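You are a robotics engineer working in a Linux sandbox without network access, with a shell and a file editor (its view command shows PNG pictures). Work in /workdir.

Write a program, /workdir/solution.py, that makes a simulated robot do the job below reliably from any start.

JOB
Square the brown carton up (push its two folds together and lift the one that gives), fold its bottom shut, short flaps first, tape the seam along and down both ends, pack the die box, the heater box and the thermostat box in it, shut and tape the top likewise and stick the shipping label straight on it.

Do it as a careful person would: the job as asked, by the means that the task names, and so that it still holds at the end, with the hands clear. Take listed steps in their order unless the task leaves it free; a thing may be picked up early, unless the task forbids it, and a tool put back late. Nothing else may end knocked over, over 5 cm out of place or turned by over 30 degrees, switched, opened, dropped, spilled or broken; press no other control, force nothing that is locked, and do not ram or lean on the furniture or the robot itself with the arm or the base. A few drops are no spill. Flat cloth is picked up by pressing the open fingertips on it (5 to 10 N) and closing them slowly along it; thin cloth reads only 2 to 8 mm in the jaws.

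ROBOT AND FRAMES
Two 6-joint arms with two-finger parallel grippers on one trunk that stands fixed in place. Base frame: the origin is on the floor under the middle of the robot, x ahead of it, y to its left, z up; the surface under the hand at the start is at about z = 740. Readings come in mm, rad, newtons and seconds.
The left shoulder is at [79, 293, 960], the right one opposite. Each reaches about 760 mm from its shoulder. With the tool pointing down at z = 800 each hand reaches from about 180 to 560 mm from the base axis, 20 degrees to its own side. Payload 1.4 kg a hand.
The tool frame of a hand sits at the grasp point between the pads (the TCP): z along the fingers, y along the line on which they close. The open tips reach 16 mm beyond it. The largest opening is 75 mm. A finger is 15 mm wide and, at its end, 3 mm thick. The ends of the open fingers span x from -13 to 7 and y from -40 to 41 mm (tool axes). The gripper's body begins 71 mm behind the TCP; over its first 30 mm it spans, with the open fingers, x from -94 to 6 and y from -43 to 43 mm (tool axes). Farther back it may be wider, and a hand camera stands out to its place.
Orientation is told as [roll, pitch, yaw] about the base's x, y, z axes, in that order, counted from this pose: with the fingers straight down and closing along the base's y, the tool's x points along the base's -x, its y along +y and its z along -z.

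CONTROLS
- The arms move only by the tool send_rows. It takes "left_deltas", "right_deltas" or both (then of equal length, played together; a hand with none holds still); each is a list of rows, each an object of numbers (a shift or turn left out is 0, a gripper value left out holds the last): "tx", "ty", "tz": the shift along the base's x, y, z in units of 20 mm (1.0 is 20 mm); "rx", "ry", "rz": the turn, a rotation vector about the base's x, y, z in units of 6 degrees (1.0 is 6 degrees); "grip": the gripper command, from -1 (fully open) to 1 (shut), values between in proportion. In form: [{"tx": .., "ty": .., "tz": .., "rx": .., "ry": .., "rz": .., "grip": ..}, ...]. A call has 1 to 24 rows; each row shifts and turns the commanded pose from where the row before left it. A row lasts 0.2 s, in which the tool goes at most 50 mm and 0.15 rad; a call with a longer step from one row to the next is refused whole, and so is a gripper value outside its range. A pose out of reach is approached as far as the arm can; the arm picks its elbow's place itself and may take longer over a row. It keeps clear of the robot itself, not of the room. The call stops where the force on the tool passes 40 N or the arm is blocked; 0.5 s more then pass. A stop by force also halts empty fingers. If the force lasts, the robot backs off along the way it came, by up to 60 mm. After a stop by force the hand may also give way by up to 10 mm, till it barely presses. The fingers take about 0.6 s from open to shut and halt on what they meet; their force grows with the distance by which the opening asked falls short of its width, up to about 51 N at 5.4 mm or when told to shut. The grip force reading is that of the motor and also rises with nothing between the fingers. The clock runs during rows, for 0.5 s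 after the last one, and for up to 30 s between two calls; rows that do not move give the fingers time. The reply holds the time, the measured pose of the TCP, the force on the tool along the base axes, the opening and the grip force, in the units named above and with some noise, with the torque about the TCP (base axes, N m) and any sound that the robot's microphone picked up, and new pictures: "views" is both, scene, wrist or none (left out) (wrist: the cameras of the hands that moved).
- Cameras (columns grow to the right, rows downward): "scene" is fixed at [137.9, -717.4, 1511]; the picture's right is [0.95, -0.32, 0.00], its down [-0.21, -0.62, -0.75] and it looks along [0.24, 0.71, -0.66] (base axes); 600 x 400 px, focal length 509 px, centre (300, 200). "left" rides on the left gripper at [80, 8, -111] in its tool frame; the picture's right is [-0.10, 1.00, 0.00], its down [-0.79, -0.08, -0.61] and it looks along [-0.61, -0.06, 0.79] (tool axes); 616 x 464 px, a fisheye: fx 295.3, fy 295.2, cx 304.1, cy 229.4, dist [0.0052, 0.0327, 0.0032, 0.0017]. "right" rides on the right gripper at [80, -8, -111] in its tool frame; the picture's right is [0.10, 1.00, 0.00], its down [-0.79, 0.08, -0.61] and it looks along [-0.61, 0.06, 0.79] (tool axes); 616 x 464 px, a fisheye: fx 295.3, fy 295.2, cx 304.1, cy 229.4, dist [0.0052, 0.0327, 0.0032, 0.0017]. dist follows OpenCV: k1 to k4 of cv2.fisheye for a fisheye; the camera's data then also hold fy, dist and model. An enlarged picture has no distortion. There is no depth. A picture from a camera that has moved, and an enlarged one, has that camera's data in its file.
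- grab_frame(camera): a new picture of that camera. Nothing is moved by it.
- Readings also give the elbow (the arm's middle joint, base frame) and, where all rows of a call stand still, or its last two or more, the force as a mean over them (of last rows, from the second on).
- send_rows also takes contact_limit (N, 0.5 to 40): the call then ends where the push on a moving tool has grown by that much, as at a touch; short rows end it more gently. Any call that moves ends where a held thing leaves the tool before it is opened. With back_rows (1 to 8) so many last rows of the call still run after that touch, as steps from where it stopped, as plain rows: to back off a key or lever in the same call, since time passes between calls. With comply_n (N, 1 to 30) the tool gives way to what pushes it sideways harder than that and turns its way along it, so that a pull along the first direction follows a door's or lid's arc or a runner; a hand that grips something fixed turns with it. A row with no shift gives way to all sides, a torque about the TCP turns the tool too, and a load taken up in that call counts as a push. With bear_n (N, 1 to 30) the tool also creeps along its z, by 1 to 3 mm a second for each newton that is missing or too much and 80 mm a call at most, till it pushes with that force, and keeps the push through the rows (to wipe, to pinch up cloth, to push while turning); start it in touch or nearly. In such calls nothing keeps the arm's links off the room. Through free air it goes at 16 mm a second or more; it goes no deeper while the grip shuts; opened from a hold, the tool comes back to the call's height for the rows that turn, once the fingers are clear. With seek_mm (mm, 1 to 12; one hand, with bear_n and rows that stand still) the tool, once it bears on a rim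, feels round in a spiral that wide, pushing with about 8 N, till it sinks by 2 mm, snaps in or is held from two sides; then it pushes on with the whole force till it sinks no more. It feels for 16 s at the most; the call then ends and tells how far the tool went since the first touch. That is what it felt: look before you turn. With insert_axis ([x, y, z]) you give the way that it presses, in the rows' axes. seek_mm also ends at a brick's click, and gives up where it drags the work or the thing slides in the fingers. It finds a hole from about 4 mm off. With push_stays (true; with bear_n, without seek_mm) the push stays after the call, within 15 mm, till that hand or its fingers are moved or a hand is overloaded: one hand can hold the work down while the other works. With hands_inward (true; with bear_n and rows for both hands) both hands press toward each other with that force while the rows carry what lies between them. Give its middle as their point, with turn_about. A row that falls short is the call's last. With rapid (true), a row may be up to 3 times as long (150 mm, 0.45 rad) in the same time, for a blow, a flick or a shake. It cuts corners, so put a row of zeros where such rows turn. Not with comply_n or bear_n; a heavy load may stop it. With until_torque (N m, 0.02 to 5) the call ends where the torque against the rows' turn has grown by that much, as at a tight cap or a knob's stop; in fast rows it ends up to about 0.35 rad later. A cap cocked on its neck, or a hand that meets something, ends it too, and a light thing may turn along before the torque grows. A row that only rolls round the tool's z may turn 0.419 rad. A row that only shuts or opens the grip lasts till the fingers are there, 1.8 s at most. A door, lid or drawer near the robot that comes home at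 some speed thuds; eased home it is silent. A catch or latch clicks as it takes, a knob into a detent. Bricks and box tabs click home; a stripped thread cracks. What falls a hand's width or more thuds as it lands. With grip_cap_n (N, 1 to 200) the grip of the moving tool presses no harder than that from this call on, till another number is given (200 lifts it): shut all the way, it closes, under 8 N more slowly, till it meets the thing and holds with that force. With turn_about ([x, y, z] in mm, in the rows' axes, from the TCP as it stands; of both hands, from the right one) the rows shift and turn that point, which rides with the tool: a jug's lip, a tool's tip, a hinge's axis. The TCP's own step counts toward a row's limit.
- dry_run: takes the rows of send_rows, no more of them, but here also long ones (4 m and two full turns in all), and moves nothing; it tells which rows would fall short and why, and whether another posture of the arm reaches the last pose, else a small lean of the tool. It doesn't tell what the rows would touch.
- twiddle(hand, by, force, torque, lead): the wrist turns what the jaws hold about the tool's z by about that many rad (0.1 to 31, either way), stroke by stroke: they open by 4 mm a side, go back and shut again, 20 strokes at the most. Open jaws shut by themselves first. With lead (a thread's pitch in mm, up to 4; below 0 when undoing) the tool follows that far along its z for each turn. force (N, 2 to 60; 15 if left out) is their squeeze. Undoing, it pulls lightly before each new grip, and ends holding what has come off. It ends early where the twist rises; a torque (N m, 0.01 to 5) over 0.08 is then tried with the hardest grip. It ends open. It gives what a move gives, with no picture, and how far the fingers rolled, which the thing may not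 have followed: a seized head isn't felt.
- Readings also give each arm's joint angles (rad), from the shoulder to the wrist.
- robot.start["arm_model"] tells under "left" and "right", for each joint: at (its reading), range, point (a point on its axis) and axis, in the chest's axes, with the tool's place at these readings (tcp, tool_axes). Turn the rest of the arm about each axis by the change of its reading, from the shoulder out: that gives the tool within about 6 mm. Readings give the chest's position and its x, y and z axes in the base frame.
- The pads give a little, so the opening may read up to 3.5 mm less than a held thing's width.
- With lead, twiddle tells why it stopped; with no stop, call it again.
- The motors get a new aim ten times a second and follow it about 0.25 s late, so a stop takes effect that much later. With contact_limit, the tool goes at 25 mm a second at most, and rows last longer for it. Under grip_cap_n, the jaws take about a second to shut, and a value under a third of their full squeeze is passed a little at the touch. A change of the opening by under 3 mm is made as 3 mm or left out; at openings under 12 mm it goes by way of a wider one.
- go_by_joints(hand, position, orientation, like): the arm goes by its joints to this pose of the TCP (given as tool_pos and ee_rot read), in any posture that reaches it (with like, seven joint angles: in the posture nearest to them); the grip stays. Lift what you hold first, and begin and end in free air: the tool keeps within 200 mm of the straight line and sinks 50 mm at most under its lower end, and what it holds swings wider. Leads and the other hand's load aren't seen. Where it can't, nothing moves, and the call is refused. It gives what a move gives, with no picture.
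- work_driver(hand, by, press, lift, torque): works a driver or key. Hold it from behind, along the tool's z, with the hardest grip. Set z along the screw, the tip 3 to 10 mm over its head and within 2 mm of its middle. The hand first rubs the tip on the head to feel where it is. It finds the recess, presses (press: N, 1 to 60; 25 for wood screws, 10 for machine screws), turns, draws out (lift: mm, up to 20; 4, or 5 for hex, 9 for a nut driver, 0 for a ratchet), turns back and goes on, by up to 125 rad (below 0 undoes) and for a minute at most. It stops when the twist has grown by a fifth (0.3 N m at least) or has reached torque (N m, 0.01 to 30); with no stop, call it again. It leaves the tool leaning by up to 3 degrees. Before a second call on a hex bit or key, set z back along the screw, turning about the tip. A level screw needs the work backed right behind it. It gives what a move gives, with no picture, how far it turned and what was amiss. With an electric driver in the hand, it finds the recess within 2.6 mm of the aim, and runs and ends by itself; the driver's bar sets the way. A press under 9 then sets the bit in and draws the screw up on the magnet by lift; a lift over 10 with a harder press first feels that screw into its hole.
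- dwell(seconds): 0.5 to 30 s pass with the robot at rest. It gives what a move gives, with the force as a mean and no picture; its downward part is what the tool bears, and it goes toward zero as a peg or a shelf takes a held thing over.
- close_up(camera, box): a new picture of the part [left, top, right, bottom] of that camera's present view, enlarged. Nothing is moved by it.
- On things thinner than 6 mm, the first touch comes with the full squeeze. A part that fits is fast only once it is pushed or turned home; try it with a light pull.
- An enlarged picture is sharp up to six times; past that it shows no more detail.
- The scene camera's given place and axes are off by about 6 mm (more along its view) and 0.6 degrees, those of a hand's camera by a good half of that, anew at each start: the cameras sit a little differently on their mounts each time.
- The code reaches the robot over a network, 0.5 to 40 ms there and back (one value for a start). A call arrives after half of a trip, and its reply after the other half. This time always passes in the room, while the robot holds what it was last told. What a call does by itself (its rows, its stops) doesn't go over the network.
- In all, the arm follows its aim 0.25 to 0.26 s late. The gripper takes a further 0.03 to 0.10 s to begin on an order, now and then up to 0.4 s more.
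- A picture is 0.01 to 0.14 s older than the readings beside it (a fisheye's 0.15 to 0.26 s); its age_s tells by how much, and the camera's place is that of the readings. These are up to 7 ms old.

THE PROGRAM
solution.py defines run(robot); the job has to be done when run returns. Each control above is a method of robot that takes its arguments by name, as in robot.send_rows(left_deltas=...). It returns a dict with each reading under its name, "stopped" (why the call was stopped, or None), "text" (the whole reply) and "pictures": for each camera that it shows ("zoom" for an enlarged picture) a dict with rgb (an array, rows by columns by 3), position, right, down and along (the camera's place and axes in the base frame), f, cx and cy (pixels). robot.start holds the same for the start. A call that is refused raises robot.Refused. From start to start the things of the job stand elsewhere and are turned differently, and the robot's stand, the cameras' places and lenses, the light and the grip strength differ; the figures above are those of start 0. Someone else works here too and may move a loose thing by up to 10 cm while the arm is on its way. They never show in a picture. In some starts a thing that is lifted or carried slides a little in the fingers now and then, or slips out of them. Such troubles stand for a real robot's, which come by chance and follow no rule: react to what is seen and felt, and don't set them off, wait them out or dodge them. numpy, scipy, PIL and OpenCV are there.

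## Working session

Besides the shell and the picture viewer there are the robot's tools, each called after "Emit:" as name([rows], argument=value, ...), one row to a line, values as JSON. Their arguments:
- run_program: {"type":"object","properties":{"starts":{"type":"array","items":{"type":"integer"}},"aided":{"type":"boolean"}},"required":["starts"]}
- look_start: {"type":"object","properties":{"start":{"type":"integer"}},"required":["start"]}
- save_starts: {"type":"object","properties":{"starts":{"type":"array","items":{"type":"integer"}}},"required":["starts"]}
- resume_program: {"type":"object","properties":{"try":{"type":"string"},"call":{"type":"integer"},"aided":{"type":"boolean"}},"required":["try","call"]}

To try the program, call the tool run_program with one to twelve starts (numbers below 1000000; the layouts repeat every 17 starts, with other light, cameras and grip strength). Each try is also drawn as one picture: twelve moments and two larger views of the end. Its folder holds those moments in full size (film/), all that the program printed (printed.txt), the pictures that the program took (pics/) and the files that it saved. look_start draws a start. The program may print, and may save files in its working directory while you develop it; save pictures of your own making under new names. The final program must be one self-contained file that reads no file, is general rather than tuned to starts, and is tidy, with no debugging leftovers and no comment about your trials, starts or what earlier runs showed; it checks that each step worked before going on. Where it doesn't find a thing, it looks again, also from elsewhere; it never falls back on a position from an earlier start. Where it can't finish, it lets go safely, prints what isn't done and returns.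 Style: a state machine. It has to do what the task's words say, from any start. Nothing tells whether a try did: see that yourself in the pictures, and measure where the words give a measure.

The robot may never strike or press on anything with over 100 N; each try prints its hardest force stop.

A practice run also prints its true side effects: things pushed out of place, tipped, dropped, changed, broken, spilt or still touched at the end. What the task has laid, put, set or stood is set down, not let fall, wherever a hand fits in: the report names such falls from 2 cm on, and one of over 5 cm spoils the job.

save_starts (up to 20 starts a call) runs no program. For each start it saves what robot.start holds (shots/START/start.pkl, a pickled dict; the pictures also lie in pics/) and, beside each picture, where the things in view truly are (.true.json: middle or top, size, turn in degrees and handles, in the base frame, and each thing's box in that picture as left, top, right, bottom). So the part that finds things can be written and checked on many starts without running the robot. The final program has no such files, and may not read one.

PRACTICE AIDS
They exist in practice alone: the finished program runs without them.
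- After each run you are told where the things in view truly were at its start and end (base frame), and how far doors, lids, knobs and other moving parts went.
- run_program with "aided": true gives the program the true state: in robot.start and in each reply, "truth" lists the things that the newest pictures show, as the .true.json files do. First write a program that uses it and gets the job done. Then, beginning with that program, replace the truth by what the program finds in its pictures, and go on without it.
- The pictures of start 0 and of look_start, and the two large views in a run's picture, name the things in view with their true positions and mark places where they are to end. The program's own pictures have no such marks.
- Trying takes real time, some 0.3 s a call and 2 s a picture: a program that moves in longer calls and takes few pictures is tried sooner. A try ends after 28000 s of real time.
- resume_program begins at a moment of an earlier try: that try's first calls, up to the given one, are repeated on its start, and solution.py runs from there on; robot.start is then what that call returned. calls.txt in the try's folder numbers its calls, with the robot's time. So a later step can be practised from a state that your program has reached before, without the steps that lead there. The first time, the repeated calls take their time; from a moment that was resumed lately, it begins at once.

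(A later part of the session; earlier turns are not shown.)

Emit:
run_program(starts=[17,19,24,26,29,31,32,33], aided=true)

```text
start 17: the program ran to its end; ended at 325 s after 197 calls; force stops 0; side effects: none; picture: runs/109_start17/film.png
truly, at the start (base frame, mm): brown carton middle [304.0, -127.0, 742.0], turned -30.0 degrees; die box middle [359.0, 264.0, 760.0], turned -163.0 degrees; brown carton inside top [281.0, -166.0, 813.0], turned -30.0 degrees; heater box middle [245.0, 66.0, 758.0], turned -157.0 degrees; thermostat box middle [384.0, 99.0, 759.0], turned -127.0 degrees; shipping label middle [517.0, 127.0, 815.0], turned -104.0 degrees; brown carton left wall middle [278.0, -112.0, 748.0], turned to 2.0 degrees (shut 90.0, open 0.0); brown carton left top flap middle [320.0, -41.0, 748.0], turned to 0.0 degrees (shut 90.0, open 0.0); brown carton front top flap middle [348.0, -53.0, 742.0], turned to 0.0 degrees (shut 90.0, open 0.0); brown carton left bottom flap middle [236.0, -183.0, 748.0], turned to 0.0 degrees (shut 90.0, open 0.0); brown carton front bottom flap middle [260.0, -202.0, 742.0], turned to 0.0 degrees (shut 90.0, open 0.0); brown carton back wall middle [425.0, -198.0, 751.0], turned to 178.0 degrees (shut 90.0, open 0.0); brown carton back top flap middle [468.0, -124.0, 751.0], turned to 0.0 degrees (shut 90.0, open 0.0); brown carton back bottom flap middle [381.0, -272.0, 751.0], turned to 0.0 degrees (shut 90.0, open 0.0); label feeder middle [542.0, 121.0, 777.0], turned -104.0 degrees; red tape gun middle [414.0, -441.0, 769.0], turned 30.0 degrees
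truly, at the end (base frame, mm): brown carton middle [328.0, 50.0, 742.0], turned -91.0 degrees; die box middle [363.0, 277.0, 760.0], turned 180.0 degrees; brown carton inside top [283.0, 50.0, 813.0], turned -91.0 degrees; heater box middle [260.0, 247.0, 758.0], turned 103.0 degrees; thermostat box middle [499.0, 298.0, 759.0], turned -89.0 degrees; shipping label middle [517.0, 127.0, 815.0], turned -104.0 degrees; brown carton right wall middle [326.0, -49.0, 814.0], turned to 92.4 degrees (shut 90.0, open 0.0); brown carton right top flap middle [409.0, -50.0, 814.0], turned to 0.2 degrees (shut 90.0, open 0.0); brown carton left wall middle [329.0, 155.0, 814.0], turned to 92.4 degrees (shut 90.0, open 0.0); brown carton left bottom flap middle [247.0, 155.0, 814.0], turned to 1.3 degrees (shut 90.0, open 0.0); brown carton right bottom flap middle [244.0, -48.0, 814.0], turned to -0.1 degrees (shut 90.0, open 0.0); brown carton left top flap middle [412.0, 152.0, 814.0], turned to 1.3 degrees (shut 90.0, open 0.0); brown carton back wall middle [328.0, 56.0, 885.0], turned to 87.6 degrees (shut 90.0, open 0.0); brown carton back top flap middle [414.0, 54.0, 885.0], turned to 0.2 degrees (shut 90.0, open 0.0); brown carton back bottom flap middle [242.0, 57.0, 886.0], turned to -1.0 degrees (shut 90.0, open 0.0); brown carton front top flap middle [414.0, 48.0, 742.0], turned to 0.7 degrees (shut 90.0, open 0.0)
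truly, parts that move: brown carton left wall turns from 90 (shut) to 0 (open) degrees: 2 at the start, 2 to 135 on the way, 92.4 at the end; brown carton left top flap turns from 90 (shut) to 0 (open) degrees: 0 at the start, 0 to 1.5 on the way, 1.3 at the end; brown carton front top flap turns from 90 (shut) to 0 (open) degrees: 0 at the start, 0 to 0.7 on the way, 0.7 at the end; brown carton left bottom flap turns from 90 (shut) to 0 (open) degrees: 0 at the start, 0 to 3.2 on the way, 1.3 at the end; brown carton front bottom flap turns from 90 (shut) to 0 (open) degrees: 0 at the start, 0 to 0.2 on the way, 0.2 at the end; brown carton back wall turns from 90 (shut) to 0 (open) degrees: 178 at the start, 45 to 178 on the way, 87.6 at the end; brown carton back top flap turns from 90 (shut) to 0 (open) degrees: 0 at the start, 0 to 0.2 on the way, 0.2 at the end; brown carton back bottom flap turns from 90 (shut) to 0 (open) degrees: 0 at the start, -1 to 0.7 on the way, -1 at the end
square up: the fingers slip over the fold
square up: the left hand was stopped: stopped in row 14 (left hand): the arm was blocked; the commanded pose is now the measured one
square up: the left and right hand was stopped: stopped in row 4 (left hand): the arm was blocked (forearm on something outside); the commanded pose is now the measured one
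square up: the left and right hand was stopped: stopped in row 5 (left hand): the arm was blocked; the commanded pose is now the measured one
square up: the left and right hand was stopped: stopped in row 6 (left hand): the arm was blocked; the commanded pose is now the measured one
square up: the left and right hand was stopped: stopped in row 6 (left hand): the arm was blocked (forearm on something outside); the commanded pose is now the measured one
square up: the left and right hand was stopped: stopped in row 6 (left hand): the arm was blocked; the commanded pose is now the measured one
Not done: square the carton up, fold the bottom shut, tape the bottom, pack the boxes, shut the top, tape the top, stick the label on straight, put the tape gun back
calls 197 t 325

start 19: the program ran to its end; ended at 1205 s after 766 calls; force stops 0; side effects: none; picture: runs/109_start19/film.png
truly, at the start (base frame, mm): die box middle [592.0, 103.0, 760.0], turned -47.0 degrees; brown carton inside top [386.0, -8.0, 813.0], turned -98.0 degrees; heater box middle [343.0, 170.0, 758.0], turned -16.0 degrees; thermostat box middle [296.0, 374.0, 759.0], turned -28.0 degrees; shipping label middle [463.0, 330.0, 815.0], turned -116.0 degrees; red tape gun middle [392.0, -423.0, 769.0], turned 6.0 degrees; brown carton left bottom flap middle [353.0, 26.0, 748.0], turned to 0.0 degrees (shut 90.0, open 0.0); label feeder middle [486.0, 319.0, 777.0], turned -116.0 degrees; brown carton front bottom flap middle [345.0, -3.0, 742.0], turned to 0.0 degrees (shut 90.0, open 0.0); brown carton right bottom flap middle [326.0, -172.0, 744.0], turned to -0.0 degrees (shut 90.0, open 0.0); brown carton left wall middle [434.0, 16.0, 748.0], turned to 2.0 degrees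 (shut 90.0, open 0.0); brown carton right wall middle [408.0, -183.0, 744.0], turned to 2.0 degrees (shut 90.0, open 0.0); brown carton back bottom flap middle [327.0, -142.0, 751.0], turned to 0.0 degrees (shut 90.0, open 0.0); brown carton back wall middle [412.0, -153.0, 751.0], turned to 178.0 degrees (shut 90.0, open 0.0); brown carton left top flap middle [516.0, 5.0, 748.0], turned to 0.0 degrees (shut 90.0, open 0.0); brown carton back top flap middle [498.0, -164.0, 751.0], turned to 0.0 degrees (shut 90.0, open 0.0)
truly, at the end (base frame, mm): brown carton middle [482.0, -123.0, 792.0], turned -90.0 degrees; shipping label middle [379.0, -134.0, 845.0], turned 176.0 degrees; red tape gun middle [397.0, -422.0, 769.0], turned 6.0 degrees; label feeder middle [486.0, 319.0, 777.0], turned -116.0 degrees; brown carton right wall middle [410.0, -226.0, 792.0], turned to 88.9 degrees (shut 90.0, open 0.0); brown carton right top flap middle [410.0, -191.0, 839.0], turned to 89.9 degrees (shut 90.0, open 0.0); brown carton back wall middle [338.0, -126.0, 792.0], turned to 91.1 degrees (shut 90.0, open 0.0); brown carton back top flap middle [374.0, -126.0, 843.0], turned to 90.1 degrees (shut 90.0, open 0.0); brown carton front top flap middle [446.0, -123.0, 843.0], turned to 90.2 degrees (shut 90.0, open 0.0); brown carton left wall middle [409.0, -23.0, 792.0], turned to 88.9 degrees (shut 90.0, open 0.0); brown carton left top flap middle [410.0, -58.0, 839.0], turned to 89.9 degrees (shut 90.0, open 0.0); leaflet middle [718.0, -209.0, 873.0], turned -97.0 degrees
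truly, parts that move: brown carton left bottom flap turns from 90 (shut) to 0 (open) degrees: 0 at the start, 0 to 140.5 on the way, 89.7 at the end; brown carton front bottom flap turns from 90 (shut) to 0 (open) degrees: 0 at the start, 0 to 90.4 on the way, 90 at the end; brown carton right bottom flap turns from 90 (shut) to 0 (open) degrees: -0 at the start, -0 to 140.4 on the way, 89.7 at the end; brown carton left wall turns from 90 (shut) to 0 (open) degrees: 2 at the start, 2 to 135 on the way, 88.9 at the end; brown carton right wall turns from 90 (shut) to 0 (open) degrees: 2 at the start, 2 to 135 on the way, 88.9 at the end; brown carton back bottom flap turns from 90 (shut) to 0 (open) degrees: 0 at the start, -0.2 to 90.3 on the way, 90 at the end; brown carton back wall turns from 90 (shut) to 0 (open) degrees: 178 at the start, 45 to 178 on the way, 91.1 at the end; brown carton left top flap turns from 90 (shut) to 0 (open) degrees: 0 at the start, 0 to 138.3 on the way, 89.9 at the end
The job is done.
calls 766 t 1205

start 24: the program ran to its end; ended at 1305 s after 839 calls; force stops 0; side effects: none; picture: runs/109_start24/film.png
truly, at the start (base frame, mm): brown carton middle [395.0, -84.0, 742.0], turned -103.0 degrees; die box middle [309.0, 111.0, 760.0], turned -2.0 degrees; brown carton inside top [351.0, -74.0, 813.0], turned -103.0 degrees; heater box middle [246.0, 216.0, 758.0], turned -96.0 degrees; thermostat box middle [368.0, 235.0, 759.0], turned -125.0 degrees; shipping label middle [493.0, 194.0, 815.0], turned -114.0 degrees; brown carton front bottom flap middle [310.0, -65.0, 742.0], turned to 0.0 degrees (shut 90.0, open 0.0); brown carton left bottom flap middle [321.0, -37.0, 748.0], turned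 to 0.0 degrees (shut 90.0, open 0.0); brown carton back bottom flap middle [279.0, -202.0, 751.0], turned to 0.0 degrees (shut 90.0, open 0.0); brown carton left wall middle [401.0, -55.0, 748.0], turned to 2.0 degrees (shut 90.0, open 0.0); brown carton back wall middle [364.0, -221.0, 751.0], turned to 178.0 degrees (shut 90.0, open 0.0); label feeder middle [517.0, 183.0, 777.0], turned -114.0 degrees; brown carton front top flap middle [479.0, -103.0, 742.0], turned to 0.0 degrees (shut 90.0, open 0.0); brown carton left top flap middle [482.0, -73.0, 748.0], turned to 0.0 degrees (shut 90.0, open 0.0); brown carton back top flap middle [448.0, -240.0, 751.0], turned to 0.0 degrees (shut 90.0, open 0.0); leaflet middle [675.0, -160.0, 873.0], turned -77.0 degrees
truly, at the end (base frame, mm): brown carton middle [465.0, -121.0, 792.0], turned -89.0 degrees; shipping label middle [364.0, -126.0, 845.0], turned -180.0 degrees; red tape gun middle [392.0, -499.0, 769.0], turned 12.0 degrees; brown carton right wall middle [394.0, -225.0, 792.0], turned to 88.9 degrees (shut 90.0, open 0.0); brown carton right top flap middle [393.0, -189.0, 839.0], turned to 90.0 degrees (shut 90.0, open 0.0); brown carton back top flap middle [357.0, -125.0, 843.0], turned to 90.3 degrees (shut 90.0, open 0.0); brown carton back wall middle [321.0, -125.0, 792.0], turned to 91.1 degrees (shut 90.0, open 0.0); brown carton back bottom flap middle [357.0, -125.0, 742.0], turned to 90.0 degrees (shut 90.0, open 0.0); brown carton front top flap middle [429.0, -121.0, 843.0], turned to 90.2 degrees (shut 90.0, open 0.0)
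truly, parts that move: brown carton front bottom flap turns from 90 (shut) to 0 (open) degrees: 0 at the start, 0 to 90.3 on the way, 90 at the end; brown carton left bottom flap turns from 90 (shut) to 0 (open) degrees: 0 at the start, 0 to 140.6 on the way, 89.7 at the end; brown carton back bottom flap turns from 90 (shut) to 0 (open) degrees: 0 at the start, 0 to 90.3 on the way, 90 at the end; brown carton left wall turns from 90 (shut) to 0 (open) degrees: 2 at the start, 2 to 135 on the way, 88.9 at the end; brown carton back wall turns from 90 (shut) to 0 (open) degrees: 178 at the start, 45 to 178 on the way, 91.1 at the end; brown carton front top flap turns from 90 (shut) to 0 (open) degrees: 0 at the start, -1.6 to 90.4 on the way, 90.2 at the end; brown carton left top flap turns from 90 (shut) to 0 (open) degrees: 0 at the start, 0 to 138.3 on the way, 90 at the end; brown carton back top flap turns from 90 (shut) to 0 (open) degrees: 0 at the start, 0 to 90.4 on the way, 90.3 at the end
pack: the hand doesn't get down to the die box
The job is done.
calls 839 t 1305

start 26: the program ran to its end; ended at 663 s after 397 calls; force stops 0; side effects: none; picture: runs/109_start26/film.png
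truly, at the start (base frame, mm): brown carton middle [420.0, -150.0, 742.0], turned -98.0 degrees; die box middle [254.0, 74.0, 760.0], turned -20.0 degrees; brown carton inside top [376.0, -144.0, 813.0], turned -98.0 degrees; heater box middle [304.0, 228.0, 758.0], turned -44.0 degrees; thermostat box middle [379.0, 88.0, 759.0], turned 90.0 degrees; shipping label middle [468.0, 97.0, 815.0], turned -101.0 degrees; brown carton left bottom flap middle [343.0, -109.0, 748.0], turned to 0.0 degrees (shut 90.0, open 0.0); brown carton front bottom flap middle [335.0, -138.0, 742.0], turned to 0.0 degrees (shut 90.0, open 0.0); brown carton back bottom flap middle [315.0, -277.0, 751.0], turned to 0.0 degrees (shut 90.0, open 0.0); brown carton left wall middle [424.0, -120.0, 748.0], turned to 2.0 degrees (shut 90.0, open 0.0); brown carton back wall middle [400.0, -289.0, 751.0], turned to 178.0 degrees (shut 90.0, open 0.0); label feeder middle [494.0, 92.0, 777.0], turned -101.0 degrees; brown carton left top flap middle [506.0, -132.0, 748.0], turned to 0.0 degrees (shut 90.0, open 0.0); brown carton front top flap middle [506.0, -162.0, 742.0], turned to 0.0 degrees (shut 90.0, open 0.0); brown carton back top flap middle [486.0, -301.0, 751.0], turned to 0.0 degrees (shut 90.0, open 0.0); leaflet middle [692.0, -260.0, 873.0], turned -84.0 degrees
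truly, at the end (base frame, mm): brown carton middle [443.0, -77.0, 861.0], turned 136.0 degrees; die box middle [254.0, 74.0, 760.0], turned -20.0 degrees; brown carton inside top [393.0, -128.0, 906.0], turned 136.0 degrees; heater box middle [304.0, 228.0, 758.0], turned -44.0 degrees; thermostat box middle [421.0, 258.0, 759.0], turned 106.0 degrees; shipping label middle [468.0, 97.0, 815.0], turned -101.0 degrees; red tape gun middle [404.0, -540.0, 769.0], turned 46.0 degrees; brown carton left wall middle [464.0, -198.0, 861.0], turned to 88.3 degrees (shut 90.0, open 0.0); brown carton left top flap middle [464.0, -198.0, 779.0], turned to 1.3 degrees (shut 90.0, open 0.0); brown carton right bottom flap middle [344.0, -81.0, 908.0], turned to 90.0 degrees (shut 90.0, open 0.0); brown carton back wall middle [340.0, -177.0, 861.0], turned to 91.7 degrees (shut 90.0, open 0.0); brown carton back top flap middle [340.0, -177.0, 775.0], turned to 0.1 degrees (shut 90.0, open 0.0); brown carton front bottom flap middle [418.0, -102.0, 912.0], turned to 90.3 degrees (shut 90.0, open 0.0); brown carton left bottom flap middle [439.0, -172.0, 908.0], turned to 90.0 degrees (shut 90.0, open 0.0); brown carton right wall middle [319.0, -56.0, 861.0], turned to 88.3 degrees (shut 90.0, open 0.0)
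truly, parts that move: brown carton left bottom flap turns from 90 (shut) to 0 (open) degrees: 0 at the start, 0 to 140.9 on the way, 90 at the end; brown carton front bottom flap turns from 90 (shut) to 0 (open) degrees: 0 at the start, 0 to 90.4 on the way, 90.3 at the end; brown carton back bottom flap turns from 90 (shut) to 0 (open) degrees: 0 at the start, 0 to 90.4 on the way, 89.9 at the end; brown carton left wall turns from 90 (shut) to 0 (open) degrees: 2 at the start, 2 to 135 on the way, 88.3 at the end; brown carton back wall turns from 90 (shut) to 0 (open) degrees: 178 at the start, 45 to 178 on the way, 91.7 at the end; brown carton left top flap turns from 90 (shut) to 0 (open) degrees: 0 at the start, 0 to 5 on the way, 1.3 at the end; brown carton front top flap turns from 90 (shut) to 0 (open) degrees: 0 at the start, -1.1 to 2.1 on the way, 1.2 at the end; brown carton back top flap turns from 90 (shut) to 0 (open) degrees: 0 at the start, -1.8 to 4.4 on the way, 0.1 at the end
make room: the hand doesn't get down to the thermostat box
tape end: the left and right hand was stopped: stopped in row 2 (right hand): the arm was blocked; the commanded pose is now the measured one
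check tape: the tape isn't on the seam
tape end: the right hand was stopped: stopped in row 2 (right hand): the arm was blocked; the commanded pose is now the measured one
check tape: the tape isn't on the seam
Not done: tape the bottom, pack the boxes, shut the top, tape the top, stick the label on straight, put the tape gun back
calls 397 t 662

start 29: the program ran to its end; ended at 1249 s after 778 calls; force stops 0; side effects: none; picture: runs/109_start29/film.png
truly, at the start (base frame, mm): brown carton middle [390.0, -30.0, 742.0], turned -90.0 degrees; die box middle [497.0, 123.0, 760.0], turned -1.0 degrees; brown carton inside top [345.0, -30.0, 813.0], turned -90.0 degrees; heater box middle [336.0, 335.0, 758.0], turned 151.0 degrees; thermostat box middle [305.0, 233.0, 759.0], turned 179.0 degrees; shipping label middle [510.0, 245.0, 815.0], turned -90.0 degrees; brown carton front bottom flap middle [304.0, -30.0, 742.0], turned to 0.0 degrees (shut 90.0, open 0.0); brown carton left bottom flap middle [308.0, 0.0, 748.0], turned to 0.0 degrees (shut 90.0, open 0.0); brown carton left wall middle [390.0, 0.0, 748.0], turned to 2.0 degrees (shut 90.0, open 0.0); brown carton back bottom flap middle [304.0, -170.0, 751.0], turned to 0.0 degrees (shut 90.0, open 0.0); brown carton back wall middle [390.0, -170.0, 751.0], turned to 178.0 degrees (shut 90.0, open 0.0); brown carton left top flap middle [472.0, 0.0, 748.0], turned to 0.0 degrees (shut 90.0, open 0.0); brown carton front top flap middle [476.0, -30.0, 742.0], turned to 0.0 degrees (shut 90.0, open 0.0); brown carton back top flap middle [476.0, -170.0, 751.0], turned to 0.0 degrees (shut 90.0, open 0.0); label feeder middle [536.0, 245.0, 777.0], turned -90.0 degrees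; red tape gun middle [414.0, -416.0, 769.0], turned 10.0 degrees
truly, at the end (base frame, mm): brown carton middle [472.0, -86.0, 792.0], turned -67.0 degrees; shipping label middle [385.0, -130.0, 846.0], turned -158.0 degrees; red tape gun middle [422.0, -418.0, 769.0], turned 10.0 degrees; brown carton right wall middle [446.0, -209.0, 792.0], turned to 89.0 degrees (shut 90.0, open 0.0); brown carton right top flap middle [432.0, -176.0, 839.0], turned to 89.9 degrees (shut 90.0, open 0.0); brown carton back wall middle [341.0, -144.0, 792.0], turned to 91.0 degrees (shut 90.0, open 0.0); brown carton back top flap middle [374.0, -130.0, 843.0], turned to 89.9 degrees (shut 90.0, open 0.0); brown carton back bottom flap middle [374.0, -130.0, 742.0], turned to 90.0 degrees (shut 90.0, open 0.0); brown carton front top flap middle [439.0, -100.0, 843.0], turned to 90.2 degrees (shut 90.0, open 0.0); brown carton left top flap middle [381.0, -54.0, 839.0], turned to 89.9 degrees (shut 90.0, open 0.0); label feeder middle [536.0, 245.0, 777.0], turned -90.0 degrees; brown carton left wall middle [367.0, -21.0, 792.0], turned to 89.0 degrees (shut 90.0, open 0.0)
truly, parts that move: brown carton front bottom flap turns from 90 (shut) to 0 (open) degrees: 0 at the start, 0 to 90.4 on the way, 90 at the end; brown carton left bottom flap turns from 90 (shut) to 0 (open) degrees: 0 at the start, 0 to 142 on the way, 89.7 at the end; brown carton left wall turns from 90 (shut) to 0 (open) degrees: 2 at the start, 2 to 135 on the way, 89 at the end; brown carton back bottom flap turns from 90 (shut) to 0 (open) degrees: 0 at the start, 0 to 90.3 on the way, 90 at the end; brown carton back wall turns from 90 (shut) to 0 (open) degrees: 178 at the start, 45 to 178 on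 the way, 91 at the end; brown carton left top flap turns from 90 (shut) to 0 (open) degrees: 0 at the start, 0 to 138.4 on the way, 89.9 at the end; brown carton front top flap turns from 90 (shut) to 0 (open) degrees: 0 at the start, -2.2 to 90.4 on the way, 90.2 at the end; brown carton back top flap turns from 90 (shut) to 0 (open) degrees: 0 at the start, 0 to 90.4 on the way, 89.9 at the end
The job is done.
calls 778 t 1249

start 31: the program ran to its end; ended at 1236 s after 812 calls; force stops 0; side effects: sc carton front top is still touched; sc stat is still touched; picture: runs/109_start31/film.png
truly, at the start (base frame, mm): brown carton middle [406.0, -80.0, 742.0], turned -128.0 degrees; die box middle [263.0, 126.0, 760.0], turned -93.0 degrees; brown carton inside top [371.0, -52.0, 813.0], turned -128.0 degrees; heater box middle [387.0, 138.0, 758.0], turned 60.0 degrees; thermostat box middle [355.0, 311.0, 759.0], turned 38.0 degrees; shipping label middle [520.0, 193.0, 815.0], turned -103.0 degrees; brown carton back bottom flap middle [252.0, -136.0, 751.0], turned to 0.0 degrees (shut 90.0, open 0.0); label feeder middle [546.0, 187.0, 777.0], turned -103.0 degrees; brown carton back wall middle [320.0, -190.0, 751.0], turned to 178.0 degrees (shut 90.0, open 0.0); brown carton front bottom flap middle [338.0, -26.0, 742.0], turned to 0.0 degrees (shut 90.0, open 0.0); brown carton left bottom flap middle [360.0, -5.0, 748.0], turned to 0.0 degrees (shut 90.0, open 0.0); brown carton left wall middle [425.0, -56.0, 748.0], turned to 2.0 degrees (shut 90.0, open 0.0); brown carton back top flap middle [388.0, -243.0, 751.0], turned to 0.0 degrees (shut 90.0, open 0.0); brown carton front top flap middle [474.0, -133.0, 742.0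], turned to 0.0 degrees (shut 90.0, open 0.0); brown carton left top flap middle [490.0, -107.0, 748.0], turned to 0.0 degrees (shut 90.0, open 0.0)
truly, at the end (base frame, mm): brown carton middle [313.0, -21.0, 792.0], turned 43.0 degrees; heater box middle [398.0, -63.0, 804.0], turned 45.0 degrees; thermostat box middle [333.0, -129.0, 828.0], turned 45.0 degrees; shipping label middle [520.0, 193.0, 815.0], turned -103.0 degrees; brown carton left top flap middle [290.0, -141.0, 875.0], turned to 1.0 degrees (shut 90.0, open 0.0); brown carton left wall middle [290.0, -142.0, 792.0], turned to 88.4 degrees (shut 90.0, open 0.0); brown carton front top flap middle [337.0, -46.0, 833.0], turned to 106.3 degrees (shut 90.0, open 0.0); brown carton back top flap middle [415.0, -123.0, 879.0], turned to -1.4 degrees (shut 90.0, open 0.0); brown carton back wall middle [415.0, -123.0, 792.0], turned to 91.6 degrees (shut 90.0, open 0.0); brown carton left bottom flap middle [315.0, -116.0, 745.0], turned to 89.7 degrees (shut 90.0, open 0.0); brown carton right top flap middle [438.0, -2.0, 875.0], turned to 1.0 degrees (shut 90.0, open 0.0); brown carton right wall middle [438.0, -2.0, 792.0], turned to 88.4 degrees (shut 90.0, open 0.0); leaflet middle [686.0, -141.0, 873.0], turned -91.0 degrees; label feeder middle [546.0, 187.0, 777.0], turned -103.0 degrees; red tape gun middle [496.0, -517.0, 769.0], turned 39.0 degrees
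truly, parts that move: brown carton back bottom flap turns from 90 (shut) to 0 (open) degrees: 0 at the start, -0.1 to 90.4 on the way, 90 at the end; brown carton back wall turns from 90 (shut) to 0 (open) degrees: 178 at the start, 45 to 178 on the way, 91.6 at the end; brown carton front bottom flap turns from 90 (shut) to 0 (open) degrees: 0 at the start, 0 to 90.4 on the way, 90 at the end; brown carton left bottom flap turns from 90 (shut) to 0 (open) degrees: 0 at the start, 0 to 141.4 on the way, 89.7 at the end; brown carton left wall turns from 90 (shut) to 0 (open) degrees: 2 at the start, 2 to 135 on the way, 88.4 at the end; brown carton back top flap turns from 90 (shut) to 0 (open) degrees: 0 at the start, -13.5 to 5.1 on the way, -1.4 at the end; brown carton front top flap turns from 90 (shut) to 0 (open) degrees: 0 at the start, -1.2 to 148.8 on the way, 106.3 at the end; brown carton left top flap turns from 90 (shut) to 0 (open) degrees: 0 at the start, 0 to 1.3 on the way, 1 at the end
pack: the left hand was stopped: stopped in row 2 (left hand): the arm was blocked (hand on something outside); the commanded pose is now the measured one
pack: the left hand was stopped: stopped in row 3 (left hand): the arm was blocked; the commanded pose is now the measured one
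pack: the heater box doesn't go down
pack: the heater box doesn't go down
pack: the heater box doesn't go down
pack: the thermostat box doesn't go down
pack: the thermostat box doesn't go down
Not done: pack the boxes, shut the top, tape the top, stick the label on straight, put the tape gun back
calls 812 t 1236

start 32: the program ran to its end; ended at 1328 s after 828 calls; force stops 2, the hardest at 40 N; side effects: none; picture: runs/109_start32/film.png
truly, at the start (base frame, mm): brown carton middle [337.0, -79.0, 742.0], turned -123.0 degrees; die box middle [240.0, 128.0, 760.0], turned -69.0 degrees; brown carton inside top [300.0, -55.0, 813.0], turned -123.0 degrees; heater box middle [309.0, 338.0, 758.0], turned 105.0 degrees; thermostat box middle [362.0, 154.0, 759.0], turned 119.0 degrees; shipping label middle [481.0, 168.0, 815.0], turned -89.0 degrees; brown carton left bottom flap middle [284.0, -9.0, 748.0], turned to 0.0 degrees (shut 90.0, open 0.0); brown carton front bottom flap middle [265.0, -32.0, 742.0], turned to 0.0 degrees (shut 90.0, open 0.0); brown carton left wall middle [353.0, -54.0, 748.0], turned to 2.0 degrees (shut 90.0, open 0.0); label feeder middle [507.0, 168.0, 777.0], turned -89.0 degrees; brown carton back bottom flap middle [188.0, -149.0, 751.0], turned to 0.0 degrees (shut 90.0, open 0.0); brown carton back wall middle [261.0, -196.0, 751.0], turned to 178.0 degrees (shut 90.0, open 0.0); brown carton left top flap middle [422.0, -99.0, 748.0], turned to 0.0 degrees (shut 90.0, open 0.0); brown carton front top flap middle [409.0, -126.0, 742.0], turned to 0.0 degrees (shut 90.0, open 0.0); brown carton back top flap middle [333.0, -243.0, 751.0], turned to 0.0 degrees (shut 90.0, open 0.0); red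 tape gun middle [367.0, -413.0, 769.0], turned 15.0 degrees
truly, at the end (base frame, mm): brown carton middle [455.0, -95.0, 792.0], turned -66.0 degrees; shipping label middle [364.0, -142.0, 846.0], turned -157.0 degrees; red tape gun middle [377.0, -414.0, 769.0], turned 15.0 degrees; brown carton right wall middle [431.0, -218.0, 792.0], turned to 89.0 degrees (shut 90.0, open 0.0); brown carton right top flap middle [416.0, -186.0, 839.0], turned to 90.0 degrees (shut 90.0, open 0.0); brown carton back wall middle [324.0, -155.0, 792.0], turned to 91.0 degrees (shut 90.0, open 0.0); brown carton back top flap middle [357.0, -141.0, 843.0], turned to 90.3 degrees (shut 90.0, open 0.0); brown carton back bottom flap middle [357.0, -141.0, 742.0], turned to 90.0 degrees (shut 90.0, open 0.0); brown carton front top flap middle [422.0, -109.0, 843.0], turned to 90.2 degrees (shut 90.0, open 0.0)
truly, parts that move: brown carton left bottom flap turns from 90 (shut) to 0 (open) degrees: 0 at the start, 0 to 141.4 on the way, 89.7 at the end; brown carton front bottom flap turns from 90 (shut) to 0 (open) degrees: 0 at the start, 0 to 90.4 on the way, 90 at the end; brown carton left wall turns from 90 (shut) to 0 (open) degrees: 2 at the start, 2 to 135 on the way, 89 at the end; brown carton back bottom flap turns from 90 (shut) to 0 (open) degrees: 0 at the start, -0.2 to 90.3 on the way, 90 at the end; brown carton back wall turns from 90 (shut) to 0 (open) degrees: 178 at the start, 45 to 178 on the way, 91 at the end; brown carton left top flap turns from 90 (shut) to 0 (open) degrees: 0 at the start, 0 to 138.4 on the way, 90 at the end; brown carton front top flap turns from 90 (shut) to 0 (open) degrees: 0 at the start, -1.7 to 90.4 on the way, 90.2 at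 the end; brown carton back top flap turns from 90 (shut) to 0 (open) degrees: 0 at the start, 0 to 90.4 on the way, 90.3 at the end
return gun: the right hand was stopped: stopped in row 3 (right hand): the force on the tool passed its limit at 40 N (the readings are from after the stop); the commanded pose is now the measured one
return gun: the right hand was stopped: stopped in row 2 (right hand): the force on the tool passed its limit at 40 N (the readings are from after the stop); the commanded pose is now the measured one
The job is done.
calls 828 t 1328

start 33: the program ran to its end; ended at 1348 s after 836 calls; force stops 0; side effects: none; picture: runs/109_start33/film.png
truly, at the start (base frame, mm): brown carton middle [350.0, -191.0, 742.0], turned -90.0 degrees; die box middle [265.0, 36.0, 760.0], turned 179.0 degrees; brown carton inside top [306.0, -191.0, 813.0], turned -90.0 degrees; heater box middle [318.0, 165.0, 758.0], turned -80.0 degrees; thermostat box middle [375.0, -19.0, 759.0], turned -168.0 degrees; shipping label middle [455.0, 161.0, 815.0], turned -82.0 degrees; brown carton left bottom flap middle [268.0, -161.0, 748.0], turned to 0.0 degrees (shut 90.0, open 0.0); brown carton front bottom flap middle [264.0, -191.0, 742.0], turned to 0.0 degrees (shut 90.0, open 0.0); brown carton left wall middle [350.0, -161.0, 748.0], turned to 2.0 degrees (shut 90.0, open 0.0); brown carton back bottom flap middle [265.0, -331.0, 751.0], turned to 0.0 degrees (shut 90.0, open 0.0); brown carton left top flap middle [433.0, -160.0, 748.0], turned to 0.0 degrees (shut 90.0, open 0.0); brown carton back wall middle [351.0, -331.0, 751.0], turned to 178.0 degrees (shut 90.0, open 0.0); brown carton front top flap middle [437.0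, -190.0, 742.0], turned to 0.0 degrees (shut 90.0, open 0.0); label feeder middle [480.0, 165.0, 777.0], turned -82.0 degrees; brown carton back top flap middle [437.0, -330.0, 751.0], turned to 0.0 degrees (shut 90.0, open 0.0); leaflet middle [633.0, -262.0, 873.0], turned -88.0 degrees
truly, at the end (base frame, mm): brown carton middle [456.0, -89.0, 792.0], turned -67.0 degrees; shipping label middle [362.0, -136.0, 845.0], turned -157.0 degrees; red tape gun middle [326.0, -564.0, 769.0], turned 25.0 degrees; label feeder middle [480.0, 165.0, 777.0], turned -82.0 degrees; brown carton left top flap middle [365.0, -57.0, 839.0], turned to 89.9 degrees (shut 90.0, open 0.0); brown carton left wall middle [350.0, -24.0, 792.0], turned to 88.9 degrees (shut 90.0, open 0.0); brown carton front top flap middle [423.0, -103.0, 843.0], turned to 90.2 degrees (shut 90.0, open 0.0)
truly, parts that move: brown carton left bottom flap turns from 90 (shut) to 0 (open) degrees: 0 at the start, 0 to 140.7 on the way, 89.7 at the end; brown carton front bottom flap turns from 90 (shut) to 0 (open) degrees: 0 at the start, 0 to 90.4 on the way, 90 at the end; brown carton left wall turns from 90 (shut) to 0 (open) degrees: 2 at the start, 2 to 135 on the way, 88.9 at the end; brown carton back bottom flap turns from 90 (shut) to 0 (open) degrees: 0 at the start, 0 to 90.3 on the way, 90 at the end; brown carton left top flap turns from 90 (shut) to 0 (open) degrees: 0 at the start, 0 to 138.4 on the way, 89.9 at the end; brown carton back wall turns from 90 (shut) to 0 (open) degrees: 178 at the start, 45 to 178 on the way, 91.1 at the end; brown carton front top flap turns from 90 (shut) to 0 (open) degrees: 0 at the start, -1.8 to 90.4 on the way, 90.2 at the end; brown carton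 back top flap turns from 90 (shut) to 0 (open) degrees: 0 at the start, 0 to 90.4 on the way, 90.2 at the end
fold long flap: the left and right hand was stopped: stopped in row 13 (left hand): the arm was blocked (hand on something outside); the commanded pose is now the measured one
The job is done.
calls 836 t 1348
```

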